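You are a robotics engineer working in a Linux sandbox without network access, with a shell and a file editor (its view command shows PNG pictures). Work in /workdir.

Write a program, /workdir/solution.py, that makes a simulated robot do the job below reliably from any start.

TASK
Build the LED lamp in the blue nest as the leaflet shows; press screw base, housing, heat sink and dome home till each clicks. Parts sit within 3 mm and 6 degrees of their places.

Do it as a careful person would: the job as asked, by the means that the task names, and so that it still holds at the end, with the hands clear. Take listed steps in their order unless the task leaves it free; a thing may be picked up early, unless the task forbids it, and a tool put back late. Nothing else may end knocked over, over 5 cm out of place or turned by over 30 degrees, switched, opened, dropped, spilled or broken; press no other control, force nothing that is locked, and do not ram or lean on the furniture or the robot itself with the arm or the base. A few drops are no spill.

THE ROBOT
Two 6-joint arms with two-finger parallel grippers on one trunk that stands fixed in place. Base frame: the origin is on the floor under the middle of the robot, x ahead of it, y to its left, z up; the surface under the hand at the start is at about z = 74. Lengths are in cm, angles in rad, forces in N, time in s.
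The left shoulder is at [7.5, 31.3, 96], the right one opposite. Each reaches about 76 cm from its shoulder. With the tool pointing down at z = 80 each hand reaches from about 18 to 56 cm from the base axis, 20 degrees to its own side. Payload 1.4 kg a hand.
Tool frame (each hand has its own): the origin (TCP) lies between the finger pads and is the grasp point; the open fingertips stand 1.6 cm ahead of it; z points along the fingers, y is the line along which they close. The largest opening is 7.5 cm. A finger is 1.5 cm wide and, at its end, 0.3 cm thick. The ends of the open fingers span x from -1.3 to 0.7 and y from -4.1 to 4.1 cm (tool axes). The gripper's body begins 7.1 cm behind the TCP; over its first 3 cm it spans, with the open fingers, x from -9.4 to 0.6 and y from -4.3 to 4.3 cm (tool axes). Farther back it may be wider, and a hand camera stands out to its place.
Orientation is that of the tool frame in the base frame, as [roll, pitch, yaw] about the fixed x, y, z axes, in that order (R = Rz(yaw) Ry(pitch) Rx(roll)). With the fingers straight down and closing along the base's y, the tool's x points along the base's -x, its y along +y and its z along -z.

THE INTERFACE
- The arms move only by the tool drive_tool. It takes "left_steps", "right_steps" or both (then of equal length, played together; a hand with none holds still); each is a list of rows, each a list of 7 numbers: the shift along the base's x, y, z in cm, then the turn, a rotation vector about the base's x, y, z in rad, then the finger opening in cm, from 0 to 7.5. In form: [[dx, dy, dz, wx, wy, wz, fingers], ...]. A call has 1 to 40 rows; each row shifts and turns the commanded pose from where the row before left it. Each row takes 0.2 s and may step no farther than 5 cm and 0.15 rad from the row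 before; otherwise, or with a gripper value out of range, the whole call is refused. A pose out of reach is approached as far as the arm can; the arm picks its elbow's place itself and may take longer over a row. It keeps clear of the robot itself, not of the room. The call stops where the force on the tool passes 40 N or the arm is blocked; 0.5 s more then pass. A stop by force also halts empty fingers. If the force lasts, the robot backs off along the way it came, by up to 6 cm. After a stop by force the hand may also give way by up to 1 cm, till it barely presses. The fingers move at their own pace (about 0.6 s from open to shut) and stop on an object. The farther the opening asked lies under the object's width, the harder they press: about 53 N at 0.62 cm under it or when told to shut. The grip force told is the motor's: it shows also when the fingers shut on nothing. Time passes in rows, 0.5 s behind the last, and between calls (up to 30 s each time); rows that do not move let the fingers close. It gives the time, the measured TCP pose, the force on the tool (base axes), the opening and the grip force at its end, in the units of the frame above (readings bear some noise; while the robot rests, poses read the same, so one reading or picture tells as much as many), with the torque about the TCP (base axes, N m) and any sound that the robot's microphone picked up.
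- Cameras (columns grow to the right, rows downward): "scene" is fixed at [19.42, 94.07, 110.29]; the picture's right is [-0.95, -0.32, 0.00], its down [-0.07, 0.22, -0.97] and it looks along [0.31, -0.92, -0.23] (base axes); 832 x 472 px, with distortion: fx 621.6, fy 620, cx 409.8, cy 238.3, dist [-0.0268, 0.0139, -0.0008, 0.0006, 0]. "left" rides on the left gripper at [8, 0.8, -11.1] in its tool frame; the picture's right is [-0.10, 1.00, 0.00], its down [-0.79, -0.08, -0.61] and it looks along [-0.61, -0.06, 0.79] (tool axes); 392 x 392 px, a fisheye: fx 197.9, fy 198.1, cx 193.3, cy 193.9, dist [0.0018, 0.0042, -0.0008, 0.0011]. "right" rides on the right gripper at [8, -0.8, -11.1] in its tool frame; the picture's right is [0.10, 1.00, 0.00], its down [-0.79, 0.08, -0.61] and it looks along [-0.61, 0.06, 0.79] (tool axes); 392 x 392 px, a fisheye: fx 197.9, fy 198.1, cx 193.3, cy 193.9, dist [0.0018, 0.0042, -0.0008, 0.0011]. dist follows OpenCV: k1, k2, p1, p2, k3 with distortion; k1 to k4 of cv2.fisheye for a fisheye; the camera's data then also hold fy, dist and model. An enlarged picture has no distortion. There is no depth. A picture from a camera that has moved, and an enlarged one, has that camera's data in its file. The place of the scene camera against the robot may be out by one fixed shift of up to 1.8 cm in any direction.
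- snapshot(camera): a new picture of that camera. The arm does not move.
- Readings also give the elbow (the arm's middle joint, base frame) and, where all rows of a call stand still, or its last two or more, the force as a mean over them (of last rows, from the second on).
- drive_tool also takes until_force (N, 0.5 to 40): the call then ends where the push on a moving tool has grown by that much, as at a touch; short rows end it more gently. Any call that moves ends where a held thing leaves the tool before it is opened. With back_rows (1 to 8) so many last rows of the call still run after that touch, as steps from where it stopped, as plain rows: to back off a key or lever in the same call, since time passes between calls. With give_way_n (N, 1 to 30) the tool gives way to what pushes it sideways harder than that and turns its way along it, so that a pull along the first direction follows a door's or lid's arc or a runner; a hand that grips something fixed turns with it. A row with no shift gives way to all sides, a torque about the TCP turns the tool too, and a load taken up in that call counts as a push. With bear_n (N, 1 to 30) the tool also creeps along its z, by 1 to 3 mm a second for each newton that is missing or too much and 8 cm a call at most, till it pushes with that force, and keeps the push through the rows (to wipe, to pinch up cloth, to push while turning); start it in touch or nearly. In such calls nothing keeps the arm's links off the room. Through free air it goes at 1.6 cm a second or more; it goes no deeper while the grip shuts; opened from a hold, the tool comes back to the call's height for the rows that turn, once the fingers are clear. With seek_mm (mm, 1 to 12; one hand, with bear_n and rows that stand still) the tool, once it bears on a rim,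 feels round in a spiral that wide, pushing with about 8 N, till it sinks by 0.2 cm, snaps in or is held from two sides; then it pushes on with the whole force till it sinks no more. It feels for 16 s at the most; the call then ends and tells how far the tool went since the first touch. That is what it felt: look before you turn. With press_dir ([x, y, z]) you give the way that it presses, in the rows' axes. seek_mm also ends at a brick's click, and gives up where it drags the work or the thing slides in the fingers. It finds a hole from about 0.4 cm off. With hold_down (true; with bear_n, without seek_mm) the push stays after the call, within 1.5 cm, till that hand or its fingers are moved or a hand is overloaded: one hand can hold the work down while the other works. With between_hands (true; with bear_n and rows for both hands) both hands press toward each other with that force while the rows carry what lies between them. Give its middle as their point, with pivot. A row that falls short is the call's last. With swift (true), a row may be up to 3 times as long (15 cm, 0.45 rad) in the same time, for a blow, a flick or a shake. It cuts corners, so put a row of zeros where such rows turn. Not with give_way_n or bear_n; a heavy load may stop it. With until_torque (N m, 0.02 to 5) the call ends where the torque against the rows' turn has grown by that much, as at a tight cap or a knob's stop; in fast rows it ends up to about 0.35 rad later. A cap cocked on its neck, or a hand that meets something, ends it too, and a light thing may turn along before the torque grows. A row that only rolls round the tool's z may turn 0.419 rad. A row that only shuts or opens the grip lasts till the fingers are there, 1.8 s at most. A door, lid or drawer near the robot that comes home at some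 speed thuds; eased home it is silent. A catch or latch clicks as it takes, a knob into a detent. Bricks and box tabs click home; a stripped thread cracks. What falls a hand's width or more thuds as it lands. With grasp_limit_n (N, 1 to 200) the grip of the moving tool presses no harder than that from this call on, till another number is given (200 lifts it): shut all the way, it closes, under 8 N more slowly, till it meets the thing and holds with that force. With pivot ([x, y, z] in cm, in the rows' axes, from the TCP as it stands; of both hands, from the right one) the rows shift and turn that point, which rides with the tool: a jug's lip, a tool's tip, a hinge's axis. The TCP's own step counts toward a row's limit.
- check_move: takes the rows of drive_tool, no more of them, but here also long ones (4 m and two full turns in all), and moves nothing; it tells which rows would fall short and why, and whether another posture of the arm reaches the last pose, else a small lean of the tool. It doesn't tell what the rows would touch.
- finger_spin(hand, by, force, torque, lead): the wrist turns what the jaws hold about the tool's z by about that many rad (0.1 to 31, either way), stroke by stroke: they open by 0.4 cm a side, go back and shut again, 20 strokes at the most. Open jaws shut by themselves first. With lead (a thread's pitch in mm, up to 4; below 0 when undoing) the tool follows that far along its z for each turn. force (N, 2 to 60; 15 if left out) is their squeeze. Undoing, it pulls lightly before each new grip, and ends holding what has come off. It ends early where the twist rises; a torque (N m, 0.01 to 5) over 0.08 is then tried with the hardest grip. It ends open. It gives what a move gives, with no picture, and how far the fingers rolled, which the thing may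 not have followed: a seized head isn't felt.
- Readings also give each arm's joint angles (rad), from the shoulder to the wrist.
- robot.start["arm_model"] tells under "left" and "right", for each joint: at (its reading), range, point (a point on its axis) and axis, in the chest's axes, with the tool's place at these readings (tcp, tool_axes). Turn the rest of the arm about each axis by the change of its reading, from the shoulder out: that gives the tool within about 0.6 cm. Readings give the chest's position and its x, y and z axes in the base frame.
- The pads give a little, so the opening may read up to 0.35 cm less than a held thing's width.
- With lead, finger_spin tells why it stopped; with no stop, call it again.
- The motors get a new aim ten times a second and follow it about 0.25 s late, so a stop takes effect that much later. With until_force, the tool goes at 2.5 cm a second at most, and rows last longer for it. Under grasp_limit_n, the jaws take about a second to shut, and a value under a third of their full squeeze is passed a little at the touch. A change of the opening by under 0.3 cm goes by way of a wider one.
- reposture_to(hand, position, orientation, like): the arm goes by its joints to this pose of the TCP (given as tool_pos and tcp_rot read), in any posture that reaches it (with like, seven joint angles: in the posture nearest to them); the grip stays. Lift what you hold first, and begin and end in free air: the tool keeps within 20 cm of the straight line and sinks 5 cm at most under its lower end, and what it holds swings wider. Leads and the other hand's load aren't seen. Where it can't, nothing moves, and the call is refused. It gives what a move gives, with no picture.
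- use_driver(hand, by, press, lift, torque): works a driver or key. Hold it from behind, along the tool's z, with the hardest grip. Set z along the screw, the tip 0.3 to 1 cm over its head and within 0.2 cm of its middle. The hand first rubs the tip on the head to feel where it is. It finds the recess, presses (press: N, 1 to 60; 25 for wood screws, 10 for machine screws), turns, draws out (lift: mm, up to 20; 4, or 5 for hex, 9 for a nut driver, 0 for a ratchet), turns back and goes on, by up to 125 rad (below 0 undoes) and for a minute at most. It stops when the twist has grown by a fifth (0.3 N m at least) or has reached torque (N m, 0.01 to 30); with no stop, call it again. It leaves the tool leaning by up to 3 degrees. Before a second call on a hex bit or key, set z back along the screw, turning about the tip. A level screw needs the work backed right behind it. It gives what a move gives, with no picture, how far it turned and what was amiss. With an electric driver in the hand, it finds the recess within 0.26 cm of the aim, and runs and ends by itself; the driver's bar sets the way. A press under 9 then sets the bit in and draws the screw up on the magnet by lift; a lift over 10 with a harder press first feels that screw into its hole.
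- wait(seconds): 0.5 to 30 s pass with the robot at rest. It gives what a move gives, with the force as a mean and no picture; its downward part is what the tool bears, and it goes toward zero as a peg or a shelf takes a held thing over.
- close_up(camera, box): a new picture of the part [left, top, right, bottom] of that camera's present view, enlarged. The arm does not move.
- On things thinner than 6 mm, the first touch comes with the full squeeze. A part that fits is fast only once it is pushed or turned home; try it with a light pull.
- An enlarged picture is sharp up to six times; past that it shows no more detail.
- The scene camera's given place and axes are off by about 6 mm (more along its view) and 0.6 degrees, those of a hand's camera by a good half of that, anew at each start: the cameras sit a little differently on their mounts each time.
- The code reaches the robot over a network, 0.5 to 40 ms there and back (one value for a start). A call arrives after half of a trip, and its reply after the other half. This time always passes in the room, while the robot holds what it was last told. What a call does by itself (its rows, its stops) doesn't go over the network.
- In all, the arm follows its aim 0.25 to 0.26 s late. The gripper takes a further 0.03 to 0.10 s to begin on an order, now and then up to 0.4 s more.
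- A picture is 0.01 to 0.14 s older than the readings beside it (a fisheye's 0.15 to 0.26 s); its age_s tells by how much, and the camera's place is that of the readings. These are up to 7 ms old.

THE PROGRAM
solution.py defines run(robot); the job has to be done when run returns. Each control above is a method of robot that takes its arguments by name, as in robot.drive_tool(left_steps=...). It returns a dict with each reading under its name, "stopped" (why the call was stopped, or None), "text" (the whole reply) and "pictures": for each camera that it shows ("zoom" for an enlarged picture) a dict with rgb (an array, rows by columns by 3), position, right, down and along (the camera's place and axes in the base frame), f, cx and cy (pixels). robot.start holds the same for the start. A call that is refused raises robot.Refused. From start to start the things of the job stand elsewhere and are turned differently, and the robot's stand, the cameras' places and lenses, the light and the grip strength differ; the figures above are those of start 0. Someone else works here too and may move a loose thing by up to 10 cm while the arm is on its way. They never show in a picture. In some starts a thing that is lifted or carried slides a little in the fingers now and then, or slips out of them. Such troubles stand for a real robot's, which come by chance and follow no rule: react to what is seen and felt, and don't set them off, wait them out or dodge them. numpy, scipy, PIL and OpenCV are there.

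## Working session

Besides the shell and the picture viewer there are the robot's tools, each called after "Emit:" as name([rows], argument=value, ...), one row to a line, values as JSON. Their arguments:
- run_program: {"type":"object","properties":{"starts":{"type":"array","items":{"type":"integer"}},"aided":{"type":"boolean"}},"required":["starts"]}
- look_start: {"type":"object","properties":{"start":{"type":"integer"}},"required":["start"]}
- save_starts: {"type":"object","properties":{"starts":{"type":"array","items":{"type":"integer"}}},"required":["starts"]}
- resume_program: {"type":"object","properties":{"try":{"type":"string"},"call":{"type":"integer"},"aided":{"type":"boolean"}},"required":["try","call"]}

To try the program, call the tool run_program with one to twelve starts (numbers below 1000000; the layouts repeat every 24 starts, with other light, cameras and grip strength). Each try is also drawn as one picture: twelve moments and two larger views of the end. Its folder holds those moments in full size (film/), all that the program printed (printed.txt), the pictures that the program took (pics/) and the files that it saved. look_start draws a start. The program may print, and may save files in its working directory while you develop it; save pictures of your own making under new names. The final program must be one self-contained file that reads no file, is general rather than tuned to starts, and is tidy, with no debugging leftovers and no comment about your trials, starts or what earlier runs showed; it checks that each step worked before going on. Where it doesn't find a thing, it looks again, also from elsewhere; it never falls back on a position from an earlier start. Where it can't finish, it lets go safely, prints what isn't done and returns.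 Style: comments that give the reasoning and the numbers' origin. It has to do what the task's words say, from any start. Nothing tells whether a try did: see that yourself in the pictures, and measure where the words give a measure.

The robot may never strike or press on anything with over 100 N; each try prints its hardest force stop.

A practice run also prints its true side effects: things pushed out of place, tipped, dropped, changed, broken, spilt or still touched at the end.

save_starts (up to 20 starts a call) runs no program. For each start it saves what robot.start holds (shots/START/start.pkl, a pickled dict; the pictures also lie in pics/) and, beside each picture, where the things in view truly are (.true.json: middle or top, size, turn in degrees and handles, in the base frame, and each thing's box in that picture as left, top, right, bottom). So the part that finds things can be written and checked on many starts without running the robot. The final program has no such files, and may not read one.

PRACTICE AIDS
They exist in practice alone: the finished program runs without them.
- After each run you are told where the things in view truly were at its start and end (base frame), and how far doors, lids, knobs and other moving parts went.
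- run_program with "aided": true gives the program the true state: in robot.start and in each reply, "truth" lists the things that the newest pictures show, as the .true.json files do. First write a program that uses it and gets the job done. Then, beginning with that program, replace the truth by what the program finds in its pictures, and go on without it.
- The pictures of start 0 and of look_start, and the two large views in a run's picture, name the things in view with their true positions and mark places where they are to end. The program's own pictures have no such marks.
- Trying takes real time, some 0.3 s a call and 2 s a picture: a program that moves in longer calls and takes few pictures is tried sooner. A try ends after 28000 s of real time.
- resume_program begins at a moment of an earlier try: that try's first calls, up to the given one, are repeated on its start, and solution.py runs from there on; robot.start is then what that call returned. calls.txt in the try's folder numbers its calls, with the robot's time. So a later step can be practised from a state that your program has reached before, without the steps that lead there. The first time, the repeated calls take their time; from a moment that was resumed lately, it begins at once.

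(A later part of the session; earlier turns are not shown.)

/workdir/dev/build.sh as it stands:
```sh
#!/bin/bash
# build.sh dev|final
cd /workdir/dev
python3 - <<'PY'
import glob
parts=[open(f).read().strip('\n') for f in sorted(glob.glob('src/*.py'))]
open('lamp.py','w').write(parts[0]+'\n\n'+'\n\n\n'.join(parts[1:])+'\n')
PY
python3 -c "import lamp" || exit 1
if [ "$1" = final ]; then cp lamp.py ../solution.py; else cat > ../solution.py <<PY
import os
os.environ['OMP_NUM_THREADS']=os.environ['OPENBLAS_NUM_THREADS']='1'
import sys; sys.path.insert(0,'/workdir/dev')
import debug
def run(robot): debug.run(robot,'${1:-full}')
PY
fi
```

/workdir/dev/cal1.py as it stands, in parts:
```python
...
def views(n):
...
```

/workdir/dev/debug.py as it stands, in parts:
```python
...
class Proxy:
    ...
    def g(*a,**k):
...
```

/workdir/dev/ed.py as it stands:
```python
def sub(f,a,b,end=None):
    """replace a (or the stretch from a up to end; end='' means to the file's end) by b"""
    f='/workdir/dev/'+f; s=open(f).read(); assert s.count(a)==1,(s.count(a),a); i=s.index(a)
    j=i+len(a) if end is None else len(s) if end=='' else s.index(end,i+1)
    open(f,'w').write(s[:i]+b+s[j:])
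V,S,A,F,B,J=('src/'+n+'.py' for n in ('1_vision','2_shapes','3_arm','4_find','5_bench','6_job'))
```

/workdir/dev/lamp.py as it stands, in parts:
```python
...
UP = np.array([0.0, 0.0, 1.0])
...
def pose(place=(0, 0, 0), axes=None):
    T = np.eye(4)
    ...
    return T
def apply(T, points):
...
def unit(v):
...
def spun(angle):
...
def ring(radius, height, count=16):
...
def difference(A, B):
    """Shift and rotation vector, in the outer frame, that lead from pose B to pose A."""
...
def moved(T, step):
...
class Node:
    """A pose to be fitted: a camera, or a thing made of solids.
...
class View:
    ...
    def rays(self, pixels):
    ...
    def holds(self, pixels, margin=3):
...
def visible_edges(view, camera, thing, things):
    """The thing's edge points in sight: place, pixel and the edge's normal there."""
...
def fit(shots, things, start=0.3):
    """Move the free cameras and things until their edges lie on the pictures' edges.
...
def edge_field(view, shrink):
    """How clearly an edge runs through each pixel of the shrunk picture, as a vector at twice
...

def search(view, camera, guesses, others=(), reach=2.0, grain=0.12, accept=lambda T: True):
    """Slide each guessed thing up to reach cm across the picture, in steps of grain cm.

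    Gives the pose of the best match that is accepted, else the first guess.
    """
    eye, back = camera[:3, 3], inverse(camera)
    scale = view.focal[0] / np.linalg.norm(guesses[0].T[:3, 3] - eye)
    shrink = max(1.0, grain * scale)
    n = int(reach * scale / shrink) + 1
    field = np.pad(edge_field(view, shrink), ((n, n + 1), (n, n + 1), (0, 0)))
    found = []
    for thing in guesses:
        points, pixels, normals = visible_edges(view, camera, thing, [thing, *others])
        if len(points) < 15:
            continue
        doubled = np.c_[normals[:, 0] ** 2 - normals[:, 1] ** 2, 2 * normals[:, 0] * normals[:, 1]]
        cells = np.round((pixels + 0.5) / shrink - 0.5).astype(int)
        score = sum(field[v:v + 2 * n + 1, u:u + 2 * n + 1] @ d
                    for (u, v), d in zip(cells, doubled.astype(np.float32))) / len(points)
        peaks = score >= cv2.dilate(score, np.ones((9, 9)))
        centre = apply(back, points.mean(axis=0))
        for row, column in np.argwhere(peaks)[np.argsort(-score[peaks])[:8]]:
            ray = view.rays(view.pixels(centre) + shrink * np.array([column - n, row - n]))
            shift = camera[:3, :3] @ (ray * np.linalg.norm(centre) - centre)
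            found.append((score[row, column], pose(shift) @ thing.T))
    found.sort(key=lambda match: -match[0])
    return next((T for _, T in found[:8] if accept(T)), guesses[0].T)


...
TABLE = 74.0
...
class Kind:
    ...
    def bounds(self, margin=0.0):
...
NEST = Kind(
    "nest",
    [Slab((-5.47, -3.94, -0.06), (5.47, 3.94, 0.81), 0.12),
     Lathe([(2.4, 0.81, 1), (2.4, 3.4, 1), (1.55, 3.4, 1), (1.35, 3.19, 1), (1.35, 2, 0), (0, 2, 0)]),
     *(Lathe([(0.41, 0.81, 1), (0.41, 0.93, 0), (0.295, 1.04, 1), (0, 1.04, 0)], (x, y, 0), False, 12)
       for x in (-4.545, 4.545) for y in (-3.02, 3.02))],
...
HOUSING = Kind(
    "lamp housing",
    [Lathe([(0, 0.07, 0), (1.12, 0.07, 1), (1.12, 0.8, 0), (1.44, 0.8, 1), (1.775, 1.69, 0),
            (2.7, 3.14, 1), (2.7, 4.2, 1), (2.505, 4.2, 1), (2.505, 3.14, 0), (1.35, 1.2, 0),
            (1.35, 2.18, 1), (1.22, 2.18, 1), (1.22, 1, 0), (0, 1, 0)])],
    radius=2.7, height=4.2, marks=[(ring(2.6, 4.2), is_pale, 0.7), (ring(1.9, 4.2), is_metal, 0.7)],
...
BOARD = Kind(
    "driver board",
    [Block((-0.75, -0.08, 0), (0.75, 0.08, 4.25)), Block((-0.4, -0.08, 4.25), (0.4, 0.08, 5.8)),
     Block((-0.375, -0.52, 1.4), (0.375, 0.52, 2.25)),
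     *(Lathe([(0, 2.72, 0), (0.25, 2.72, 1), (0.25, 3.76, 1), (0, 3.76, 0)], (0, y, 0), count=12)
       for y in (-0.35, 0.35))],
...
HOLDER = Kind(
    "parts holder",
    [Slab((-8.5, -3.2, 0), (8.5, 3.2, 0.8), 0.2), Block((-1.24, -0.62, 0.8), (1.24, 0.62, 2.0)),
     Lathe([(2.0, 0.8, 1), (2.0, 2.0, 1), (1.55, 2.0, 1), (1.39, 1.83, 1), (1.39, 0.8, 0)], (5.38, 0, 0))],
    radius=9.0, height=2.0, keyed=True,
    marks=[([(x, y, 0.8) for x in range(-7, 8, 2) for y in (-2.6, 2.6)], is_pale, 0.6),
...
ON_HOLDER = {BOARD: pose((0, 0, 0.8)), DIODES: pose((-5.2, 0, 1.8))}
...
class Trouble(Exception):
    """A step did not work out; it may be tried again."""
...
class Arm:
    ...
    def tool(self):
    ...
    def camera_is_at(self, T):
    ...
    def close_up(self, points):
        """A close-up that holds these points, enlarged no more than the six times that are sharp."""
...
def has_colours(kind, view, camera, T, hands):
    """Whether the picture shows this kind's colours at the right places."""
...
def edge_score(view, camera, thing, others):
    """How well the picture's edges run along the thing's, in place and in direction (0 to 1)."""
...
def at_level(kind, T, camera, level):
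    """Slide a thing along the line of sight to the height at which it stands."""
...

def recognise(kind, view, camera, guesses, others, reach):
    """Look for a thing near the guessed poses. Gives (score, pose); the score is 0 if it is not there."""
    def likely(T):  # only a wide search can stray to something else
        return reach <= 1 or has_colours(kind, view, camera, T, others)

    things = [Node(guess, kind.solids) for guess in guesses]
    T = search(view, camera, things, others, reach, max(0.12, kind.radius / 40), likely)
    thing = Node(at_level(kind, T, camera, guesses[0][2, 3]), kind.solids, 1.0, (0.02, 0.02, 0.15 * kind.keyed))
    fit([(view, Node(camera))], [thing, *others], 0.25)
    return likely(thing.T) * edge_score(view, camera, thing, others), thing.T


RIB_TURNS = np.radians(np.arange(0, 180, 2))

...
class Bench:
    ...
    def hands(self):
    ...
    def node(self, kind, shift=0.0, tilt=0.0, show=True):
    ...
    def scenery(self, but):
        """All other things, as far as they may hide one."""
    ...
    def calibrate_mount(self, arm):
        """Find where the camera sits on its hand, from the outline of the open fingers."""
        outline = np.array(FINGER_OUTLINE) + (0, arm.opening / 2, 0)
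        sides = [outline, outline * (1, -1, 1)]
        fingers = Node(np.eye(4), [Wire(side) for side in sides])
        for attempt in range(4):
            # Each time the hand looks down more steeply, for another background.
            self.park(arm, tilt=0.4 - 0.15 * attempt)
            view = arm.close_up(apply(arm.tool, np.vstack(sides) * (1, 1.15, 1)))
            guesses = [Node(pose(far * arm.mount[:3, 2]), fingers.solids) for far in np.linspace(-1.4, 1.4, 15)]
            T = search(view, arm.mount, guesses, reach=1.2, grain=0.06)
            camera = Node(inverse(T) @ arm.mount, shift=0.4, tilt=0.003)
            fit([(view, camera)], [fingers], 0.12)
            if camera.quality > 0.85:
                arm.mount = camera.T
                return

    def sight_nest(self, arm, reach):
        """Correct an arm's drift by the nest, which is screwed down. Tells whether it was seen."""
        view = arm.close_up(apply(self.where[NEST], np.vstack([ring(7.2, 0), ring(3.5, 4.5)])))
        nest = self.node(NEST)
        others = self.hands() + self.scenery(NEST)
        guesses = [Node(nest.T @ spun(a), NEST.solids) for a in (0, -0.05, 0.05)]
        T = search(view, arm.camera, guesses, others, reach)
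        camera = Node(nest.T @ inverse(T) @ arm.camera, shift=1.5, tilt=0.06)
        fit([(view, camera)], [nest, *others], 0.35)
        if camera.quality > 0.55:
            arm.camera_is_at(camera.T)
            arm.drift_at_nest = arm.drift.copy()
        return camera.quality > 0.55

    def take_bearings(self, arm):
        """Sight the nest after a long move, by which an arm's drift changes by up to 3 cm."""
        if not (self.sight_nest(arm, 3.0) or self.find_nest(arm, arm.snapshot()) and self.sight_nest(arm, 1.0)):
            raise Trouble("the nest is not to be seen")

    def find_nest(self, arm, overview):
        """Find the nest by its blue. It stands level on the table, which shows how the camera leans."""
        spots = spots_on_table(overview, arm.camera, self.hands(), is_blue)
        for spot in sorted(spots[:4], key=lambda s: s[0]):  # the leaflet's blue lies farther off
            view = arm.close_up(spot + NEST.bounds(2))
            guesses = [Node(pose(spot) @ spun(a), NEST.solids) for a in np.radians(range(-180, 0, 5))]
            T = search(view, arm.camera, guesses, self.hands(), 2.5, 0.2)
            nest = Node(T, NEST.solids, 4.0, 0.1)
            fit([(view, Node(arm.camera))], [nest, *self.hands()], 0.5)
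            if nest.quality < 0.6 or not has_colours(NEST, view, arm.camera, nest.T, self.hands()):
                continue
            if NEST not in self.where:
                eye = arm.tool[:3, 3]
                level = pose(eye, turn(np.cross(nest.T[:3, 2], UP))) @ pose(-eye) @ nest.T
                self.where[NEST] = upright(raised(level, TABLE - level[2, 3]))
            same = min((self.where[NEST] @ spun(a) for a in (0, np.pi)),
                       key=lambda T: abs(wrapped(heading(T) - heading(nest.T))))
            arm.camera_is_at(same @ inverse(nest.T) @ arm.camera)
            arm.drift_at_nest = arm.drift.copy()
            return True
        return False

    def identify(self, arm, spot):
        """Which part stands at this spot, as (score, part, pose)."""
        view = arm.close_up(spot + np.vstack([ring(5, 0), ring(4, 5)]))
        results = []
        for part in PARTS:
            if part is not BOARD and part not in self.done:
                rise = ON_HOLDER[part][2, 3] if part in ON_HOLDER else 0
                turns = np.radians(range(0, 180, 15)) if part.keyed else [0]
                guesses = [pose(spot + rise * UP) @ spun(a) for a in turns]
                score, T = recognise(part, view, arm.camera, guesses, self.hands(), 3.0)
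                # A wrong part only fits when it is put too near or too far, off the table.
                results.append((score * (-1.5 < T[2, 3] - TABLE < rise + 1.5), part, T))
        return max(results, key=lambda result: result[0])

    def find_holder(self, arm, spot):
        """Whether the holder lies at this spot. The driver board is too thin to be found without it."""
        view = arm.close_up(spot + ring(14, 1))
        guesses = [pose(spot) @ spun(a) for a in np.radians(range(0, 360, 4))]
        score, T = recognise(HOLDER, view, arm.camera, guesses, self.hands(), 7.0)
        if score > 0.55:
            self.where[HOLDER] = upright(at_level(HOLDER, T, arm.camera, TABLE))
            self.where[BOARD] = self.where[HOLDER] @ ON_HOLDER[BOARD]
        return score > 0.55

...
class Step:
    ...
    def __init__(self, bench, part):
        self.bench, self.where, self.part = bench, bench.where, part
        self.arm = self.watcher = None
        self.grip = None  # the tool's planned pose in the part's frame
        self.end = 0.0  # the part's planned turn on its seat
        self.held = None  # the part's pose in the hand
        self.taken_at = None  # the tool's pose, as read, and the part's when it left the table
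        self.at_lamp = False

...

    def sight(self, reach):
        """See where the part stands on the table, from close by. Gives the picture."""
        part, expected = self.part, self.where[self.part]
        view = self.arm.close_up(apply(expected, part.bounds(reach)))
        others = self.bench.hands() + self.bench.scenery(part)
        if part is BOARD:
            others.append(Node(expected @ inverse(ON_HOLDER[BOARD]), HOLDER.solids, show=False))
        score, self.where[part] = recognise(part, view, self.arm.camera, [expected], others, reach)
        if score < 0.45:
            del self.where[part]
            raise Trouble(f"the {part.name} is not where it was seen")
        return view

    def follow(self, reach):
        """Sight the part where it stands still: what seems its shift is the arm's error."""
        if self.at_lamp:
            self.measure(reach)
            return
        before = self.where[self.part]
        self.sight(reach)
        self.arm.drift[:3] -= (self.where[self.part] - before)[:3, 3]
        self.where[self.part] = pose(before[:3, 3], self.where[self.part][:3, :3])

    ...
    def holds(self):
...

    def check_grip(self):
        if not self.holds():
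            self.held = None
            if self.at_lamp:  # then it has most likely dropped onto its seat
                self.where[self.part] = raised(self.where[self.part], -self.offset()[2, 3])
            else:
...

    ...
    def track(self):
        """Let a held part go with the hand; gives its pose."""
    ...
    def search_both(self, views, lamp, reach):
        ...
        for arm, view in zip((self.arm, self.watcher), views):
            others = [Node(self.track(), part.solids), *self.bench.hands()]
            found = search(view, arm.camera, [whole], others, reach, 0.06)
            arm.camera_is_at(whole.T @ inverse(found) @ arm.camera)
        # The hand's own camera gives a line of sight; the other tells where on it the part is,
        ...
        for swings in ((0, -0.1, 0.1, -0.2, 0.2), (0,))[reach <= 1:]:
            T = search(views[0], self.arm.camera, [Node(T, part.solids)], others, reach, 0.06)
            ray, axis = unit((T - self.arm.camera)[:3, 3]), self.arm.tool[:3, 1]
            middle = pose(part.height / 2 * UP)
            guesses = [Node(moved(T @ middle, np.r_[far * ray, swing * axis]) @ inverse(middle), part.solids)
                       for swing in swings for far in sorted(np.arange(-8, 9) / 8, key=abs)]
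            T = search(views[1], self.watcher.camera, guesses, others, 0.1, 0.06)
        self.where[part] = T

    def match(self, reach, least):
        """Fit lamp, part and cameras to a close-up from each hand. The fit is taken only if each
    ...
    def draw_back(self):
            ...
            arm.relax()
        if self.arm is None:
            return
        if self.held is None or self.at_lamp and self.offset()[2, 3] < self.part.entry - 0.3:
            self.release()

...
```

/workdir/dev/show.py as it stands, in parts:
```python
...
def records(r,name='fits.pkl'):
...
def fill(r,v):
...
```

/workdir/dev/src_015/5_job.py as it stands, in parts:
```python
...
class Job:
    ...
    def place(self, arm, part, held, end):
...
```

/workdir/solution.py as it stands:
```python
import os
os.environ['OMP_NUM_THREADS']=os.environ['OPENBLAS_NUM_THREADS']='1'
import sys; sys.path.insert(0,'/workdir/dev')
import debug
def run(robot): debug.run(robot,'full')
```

View /tmp/m.png

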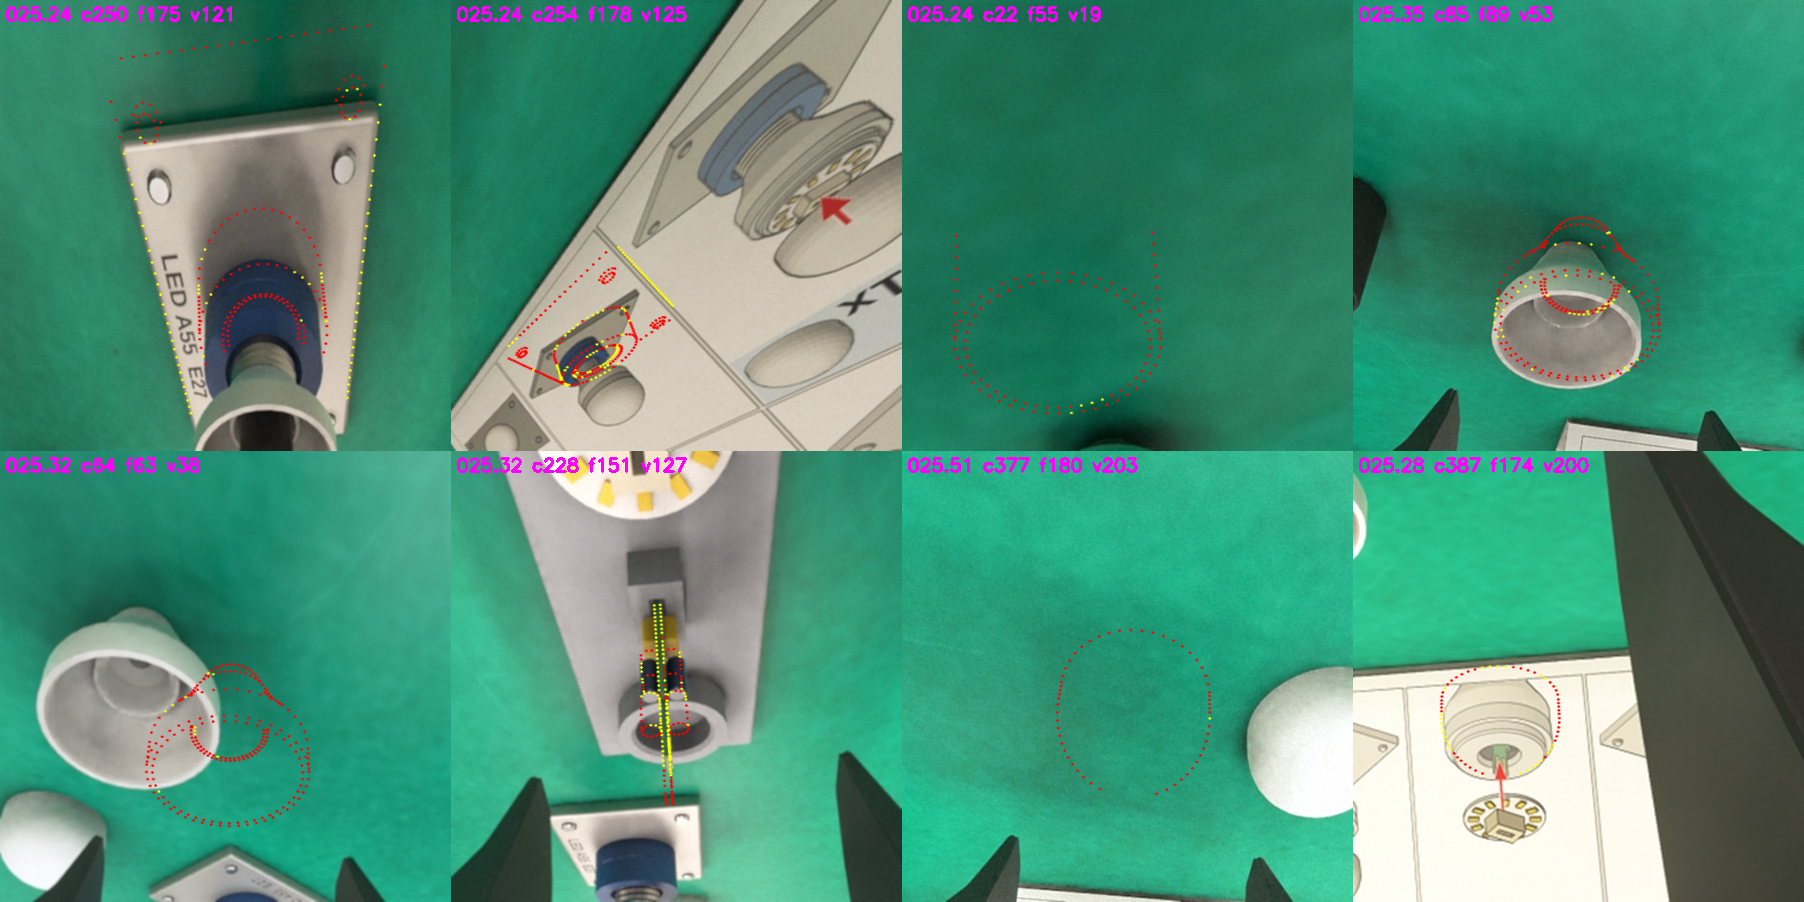

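```bash
cd /workdir/dev; python3 - <<'E'
from ed import *
sub(V,"def search(",'''def along_sight(T, camera, reach, step):
    """A pose, and its copies up to reach cm nearer and farther."""
    ray, n = unit((T - camera)[:3, 3]), int(reach / step + 0.01)
    return [pose(k * step * ray) @ T for k in sorted(range(-n, n + 1), key=abs)]


def search(view, camera, solids, guesses, others, reach, grain=0.12):
    """Slide a thing from each guessed pose up to reach cm across the picture, in steps of grain cm.

    Gives the poses of the matches that lie apart in the picture, the best first.
    """
    eye, back = camera[:3, 3], inverse(camera)
    scale = view.focal[0] / np.linalg.norm(guesses[0][:3, 3] - eye)
    shrink = max(1.0, grain * scale)
    n = int(reach * scale / shrink) + 1
    field = np.pad(edge_field(view, shrink), ((n, n + 1), (n, n + 1), (0, 0)))
    found = []
    for guess in guesses:
        thing = Node(guess, solids)
        points, pixels, normals = visible_edges(view, camera, thing, [thing, *others])
        if len(points) < 15:
            continue
        doubled = np.c_[normals[:, 0] ** 2 - normals[:, 1] ** 2, 2 * normals[:, 0] * normals[:, 1]]
        cells = np.round((pixels + 0.5) / shrink - 0.5).astype(int)
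        score = sum(field[v:v + 2 * n + 1, u:u + 2 * n + 1] @ d
                    for (u, v), d in zip(cells, doubled.astype(np.float32))) / len(points)
        peaks = score >= cv2.dilate(score, np.ones((9, 9)))
        centre = apply(back, points.mean(axis=0))
        for cell in np.argwhere(peaks)[np.argsort(-score[peaks])[:6]]:
            ray = view.rays(view.pixels(centre) + shrink * (cell[::-1] - n))
            shift = camera[:3, :3] @ (ray * np.linalg.norm(centre) - centre)
            found.append((score[tuple(cell)], cell, pose(shift) @ guess))
    found = sorted(found, key=lambda match: -match[0])[:30]
    return [T for i, (_, cell, T) in enumerate(found)
            if all(np.abs(cell - better).max() > 3 for _, better, _ in found[:i])] or guesses[:1]
''','')
sub(F,"def recognise(",'''def recognise(kind, view, camera, guesses, others, reach, level=None):
    """Look for a thing near the guessed poses. Gives (score, pose); the score is 0 if it is not there.

    With the height at which it stands, the best match will do; without, several are tried.
    """
    found = search(view, camera, kind.solids, guesses, others, reach, max(0.12, kind.radius / 40))
    results = []
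    for T in found[:5] if level is None else [at_level(kind, found[0], camera, level)]:
        thing = Node(T, kind.solids, 1.0, (0.02, 0.02, 0.15 * kind.keyed))
        fit([(view, Node(camera))], [thing, *others], 0.25)
        # Only a wide search can stray to something else.
        likely = reach <= 1 or has_colours(kind, view, camera, thing.T, others)
        results.append((likely * edge_score(view, camera, thing, others), thing.T))
        if results[-1][0] > 0.75:
            break
    return max(results, key=lambda result: result[0])


''',"RIB_TURNS = ")
sub(B,"            guesses = [Node(pose(far * arm.mount",'''            guesses = [pose(far * arm.mount[:3, 2]) for far in np.linspace(-1.4, 1.4, 15)]
            T = search(view, arm.mount, fingers.solids, guesses, [], 1.2, 0.06)[0]
''',"            camera = Node(inverse(T)")
sub(B,"        view = arm.close_up(apply(self.where[NEST], np.vstack([ring(7.2, 0)",'''        nest, others = self.node(NEST), self.hands() + self.scenery(NEST)
        view = arm.close_up(apply(nest.T, np.vstack([ring(6.8 + reach / 2, 0), ring(3 + reach / 2, 4.5)])))
        guesses = [T @ spun(a) for T in along_sight(nest.T, arm.camera, reach, 0.75) for a in (0, -0.05, 0.05)]
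        best = Node(arm.camera)
        for T in search(view, arm.camera, NEST.solids, guesses, others, reach)[:4]:
            camera = Node(nest.T @ inverse(T) @ arm.camera, shift=1.5, tilt=0.06)
            fit([(view, camera)], [nest, *others], 0.35)
            best = max(best, camera, key=lambda node: node.quality)
            if best.quality > 0.75:
                break
        if best.quality > 0.55:
            arm.camera_is_at(best.T)
            arm.drift_at_nest = arm.drift.copy()
        return best.quality > 0.55

''',"    def take_bearings")
sub(B,"            guesses = [Node(pose(spot) @ spun(a), NEST.solids)",'''            guesses = [pose(spot) @ spun(a) for a in np.radians(range(-180, 0, 5))]
            nest = Node(search(view, arm.camera, NEST.solids, guesses, self.hands(), 2.5, 0.2)[0],
                        NEST.solids, 4.0, 0.1)
''',"            fit([(view, Node(arm.camera))], [nest")
sub(B,"guesses, self.hands(), 3.0)","guesses, self.hands(), 3.0, TABLE + rise)")
sub(B,"guesses, self.hands(), 7.0)","guesses, self.hands(), 7.0, TABLE)")
sub(J,"        score, self.where[part] = recognise(part, view, self.arm.camera, [expected], others, reach)\n",'''        # After a long move, the hand's height is as uncertain as its place.
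        guesses = along_sight(expected, self.arm.camera, reach * (reach > 1), 0.6)
        level = None if reach > 1 else expected[2, 3]
        score, self.where[part] = recognise(part, view, self.arm.camera, guesses, others, reach, level)
''')
sub(J,"search(view, arm.camera, [whole], others, reach, 0.06)","search(view, arm.camera, whole.solids, guesses, others, reach, 0.06)[0]")
sub(J,"            others = [Node(self.track(), part.solids), *self.bench.hands()]\n","            others = [Node(self.track(), part.solids), *self.bench.hands()]\n            guesses = along_sight(whole.T, arm.camera, 0.7 * reach, 0.3)\n")
sub(J,"search(views[0], self.arm.camera, [Node(T, part.solids)], others, reach, 0.06)","search(views[0], self.arm.camera, part.solids, [T], others, reach, 0.06)[0]")
sub(J,"            ray, axis = unit((T - self.arm.camera)",'''            middle = pose(part.height / 2 * UP)
            guesses = [moved(guess, np.r_[0, 0, 0, swing * self.arm.tool[:3, 1]]) @ inverse(middle)
                       for swing in swings for guess in along_sight(T @ middle, self.arm.camera, 1.0, 0.125)]
            T = search(views[1], self.watcher.camera, part.solids, guesses, others, 0.1, 0.06)[0]
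''',"        self.where[part] = T\n")
sub(J,"    def check_grip(self):",'''    def check_grip(self):
        if self.held is not None and not self.holds():
''',"            self.held = None\n            if self.at_lamp:")
sub(J,"        if self.arm is None:\n            return\n","        if self.arm is None:\n            return\n        self.check_grip()\n")
E
./build.sh full; python3 names.py; cat > t_search.py <<'E'
from show import *
def last(r,call): return [x for x in records(r) if x[1]<=call][-1]
for r,call,kind in (('025.35',85,HOUSING),('025.32',228,BOARD),('023.30',216,BOARD),('025.32',64,HOUSING)):
    n,_,[(v,c)],things,_,truth=last(r,call); fill(r,v); t=time.time()
    s,T=recognise(kind,v,c.T,along_sight(things[0].guess,c.T,3,.6),things[1:],3.0)
    print(r,f'{s:.2f}',T[:3,3],things[0].guess[:3,3],truth[kind.name]['centre'],f'{time.time()-t:.1f}s')
r='025.24'; n,_,[(v,c)],things,_,truth=last(r,250); fill(r,v); nest=things[0]
cam=things[1].T@inverse(things[1].T)@c.guess
print(last(r,19)[5]['screw base']['centre'],last(r,22)[5]['screw base']['centre'])
for T in search(v,cam,NEST.solids,[T@spun(a) for T in along_sight(nest.T,cam,3,.75) for a in (0,-.05,.05)],things[1:],3)[:4]:
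    k=Node(nest.T@inverse(T)@cam,shift=1.5,tilt=.06); fit([(v,k)],things,.35); print(k.quality,difference(k.T,cam))
E
OMP_NUM_THREADS=1 python3 t_search.py; grep -A40 "PRESS 4.05" ../runs/025_start28/log.txt | grep -v sight_nest | cut -c1-150
```

```text
undefined set()
unused []
long []
025.35 0.91 [ 53.69 -27.58  73.74] [ 52.1  -27.23  74.12] [54.1, -25.9, 76.1] 0.1s
025.32 0.00 [52.03 22.36 71.53] [49.25 23.42 74.8 ] [49.0, 24.4, 77.7] 0.3s
023.30 0.00 [42.73 22.48 71.66] [41.44 24.43 73.64] [38.4, 24.4, 77.7] 0.3s
025.32 0.54 [ 34.73 -12.27  73.65] [33.89 -9.13 74.28] [35.9, -14.7, 76.1] 0.3s
[32.2, 14.1, 75.3] [37.3, 10.6, 75.3]
0.61328125 [ 1.32  1.04  0.47  0.04  0.03 -0.05]
0.3386454183266932 [ 0.47  0.46 -0.04  0.01 -0.   -0.04]
0.7888446215139442 [ 1.21  0.73  0.35  0.03  0.03 -0.05]
0.3257918552036199 [ 0.59 -1.03 -0.17 -0.    0.01 -0.04]
[579 559s] PRESS 4.05
[663 660s] PRESSED 4.05 no
[663 660s] PRESS 3.85
```

```bash
cd /workdir/dev; python3 - <<'E'
from ed import *
sub(J,"    def sight(self, reach):",'''    def sight(self, reach):
        """See where the part stands on the table, from close by. Gives the picture."""
        part, camera, T = self.part, self.arm.camera, self.where[self.part]
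        view = self.arm.close_up(apply(T, part.bounds(reach)))
        others = self.bench.hands() + self.bench.scenery(part)
        if reach > 1:  # after a long move, the hand's height is as uncertain as its place
            # Seen from its edge, the driver board is like any straight line: its holder shows where it is.
            kind, place = (HOLDER, ON_HOLDER[BOARD]) if part is BOARD else (part, np.eye(4))
            guesses = along_sight(T @ inverse(place), camera, reach, 0.6)
            found, T = recognise(kind, view, camera, guesses, others, reach)
            T, reach = T @ place, 0.5
        else:
            found = 1.0
        if part is BOARD:
            others.append(Node(T @ inverse(ON_HOLDER[BOARD]), HOLDER.solids, show=False))
        score, self.where[part] = recognise(part, view, camera, [T], others, reach, T[2, 3])
        if min(found, score) < 0.45:
            del self.where[part]
            raise Trouble(f"the {part.name} is not where it was seen")
        return view

''',"    def follow(")
E
./build.sh full; cat > t_board.py <<'E'
from show import *
for d in sorted(glob.glob('/workdir/runs/02[35]_*')):
    r=d.split('/')[-1].replace('_start','.'); seen=False; prev=False
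    for n,call,shots,things,a,truth in records(r):
        isb=len(shots)==1 and len(things[0].solids)==5 and isinstance(things[0].solids[0],Block) and not isinstance(things[0].solids[0],Slab)
        if isb and not prev:
            (v,c),=shots; fill(r,v); g=things[0].guess; others=things[1:-1]
            s,T=recognise(HOLDER,v,c.T,along_sight(g@inverse(ON_HOLDER[BOARD]),c.T,3,.6),others,3.0); H=T; T=T@ON_HOLDER[BOARD]
            s2,T2=recognise(BOARD,v,c.T,[T],others+[Node(H,HOLDER.solids,show=False)],.5,T[2,3])
            print(r,f'{s:.2f} {s2:.2f}',(T2-T)[:3,3],(T2-things[0].T)[:3,3],f'{things[0].quality:.2f}')
        prev=isb
E
OMP_NUM_THREADS=1 python3 t_board.py;  grep -A60 "PRESS 4.05" ../runs/025_start28/log.txt | awk '{print $1,$3,$4,$5,$NF}' | tr '\n' ';' | sed 's/sight_nest//g'
```

```text
[579 PRESS 4.05  4.05;[585  left True 0.88;[588  left True 0.90;[590  left True 0.94;[592  left True 0.93;[594  left True 0.94;[596  left True 0.93;[598  left True 0.95;[600  left True 0.94;[602  left True 0.94;[605  right True 0.83;[608  right True 0.89;[610  right True 0.91;[612  right True 0.91;[614  right True 0.90;[616  right True 0.90;[618  right True 0.91;[620  right True 0.91;[622  right True 0.90;[624  right True 0.89;[626  right True 0.91;[663 PRESSED 4.05 no no;[663 PRESS 3.85  3.85;[670  left True 0.91;[673  left True 0.93;[675  left True 0.94;[677  left True 0.92;[679  left True 0.94;[681  left True 0.93;[683  left True 0.93;[685  left True 0.95;[687  left True 0.94;[690  right True 0.87;[693  right True 0.90;[695  right True 0.90;[697  right True 0.88;[699  right True 0.90;[701  right True 0.90;[703  right True 0.92;[705  right True 0.89;[707  right True 0.92;[709  right True 0.89;[711  right True 0.91;[726 REPLY drive_tool None ['heard'];[735 PRESSED 3.85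 [] [];Traceback (most recent call last):
  File "/workdir/dev/t_board.py", line 10, in <module>
    print(r,f'{s:.2f} {s2:.2f}',(T2-T)[:3,3],(T2-things[0].T)[:3,3],f'{things[0].quality:.2f}')
                                                                       ^^^^^^^^^^^^^^^^^
  File "/workdir/dev/lamp.py", line 237, in quality
    matched, seen = self.tally.sum(axis=0)
                    ^^^^^^^^^^
AttributeError: 'Node' object has no attribute 'tally'
```

```bash
cd /workdir/dev && ls && wc -l src/*.py && cat build.sh && cat t_board.py
```

```text
__pycache__
atcall.py
build.sh
cal1.py
debug.py
debug_023.py
ed.py
exps.py
exps_old.py
fa.py
fr.py
fr2.py
ja.py
kin.py
lamp.py
lamp_023.py
last.sh
lib0.py
models.py
mont.py
names.py
perview.py
planmap.py
plot.py
qa.py
sa.py
seg.sh
show.py
slv.py
src
src_015
src_023
summ.py
t_board.py
t_search.py
thold.py
tmount.py
tools.py
tprior.py
yaws.py
   17 src/0_head.py
  418 src/1_vision.py
  173 src/2_shapes.py
  200 src/3_arm.py
  123 src/4_find.py
  227 src/5_bench.py
  522 src/6_job.py
 1680 total
#!/bin/bash
# build.sh dev|final
cd /workdir/dev
python3 - <<'PY'
import glob
parts=[open(f).read().strip('\n') for f in sorted(glob.glob('src/*.py'))]
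open('lamp.py','w').write(parts[0]+'\n\n'+'\n\n\n'.join(parts[1:])+'\n')
PY
python3 -c "import lamp" || exit 1
if [ "$1" = final ]; then cp lamp.py ../solution.py; else cat > ../solution.py <<PY
import os
os.environ['OMP_NUM_THREADS']=os.environ['OPENBLAS_NUM_THREADS']='1'
import sys; sys.path.insert(0,'/workdir/dev')
import debug
def run(robot): debug.run(robot,'${1:-full}')
PY
fi
from show import *
for d in sorted(glob.glob('/workdir/runs/02[35]_*')):
    r=d.split('/')[-1].replace('_start','.'); seen=False; prev=False
    for n,call,shots,things,a,truth in records(r):
        isb=len(shots)==1 and len(things[0].solids)==5 and isinstance(things[0].solids[0],Block) and not isinstance(things[0].solids[0],Slab)
        if isb and not prev:
            (v,c),=shots; fill(r,v); g=things[0].guess; others=things[1:-1]
            s,T=recognise(HOLDER,v,c.T,along_sight(g@inverse(ON_HOLDER[BOARD]),c.T,3,.6),others,3.0); H=T; T=T@ON_HOLDER[BOARD]
            s2,T2=recognise(BOARD,v,c.T,[T],others+[Node(H,HOLDER.solids,show=False)],.5,T[2,3])
            print(r,f'{s:.2f} {s2:.2f}',(T2-T)[:3,3],(T2-things[0].T)[:3,3],f'{things[0].quality:.2f}')
        prev=isb
```

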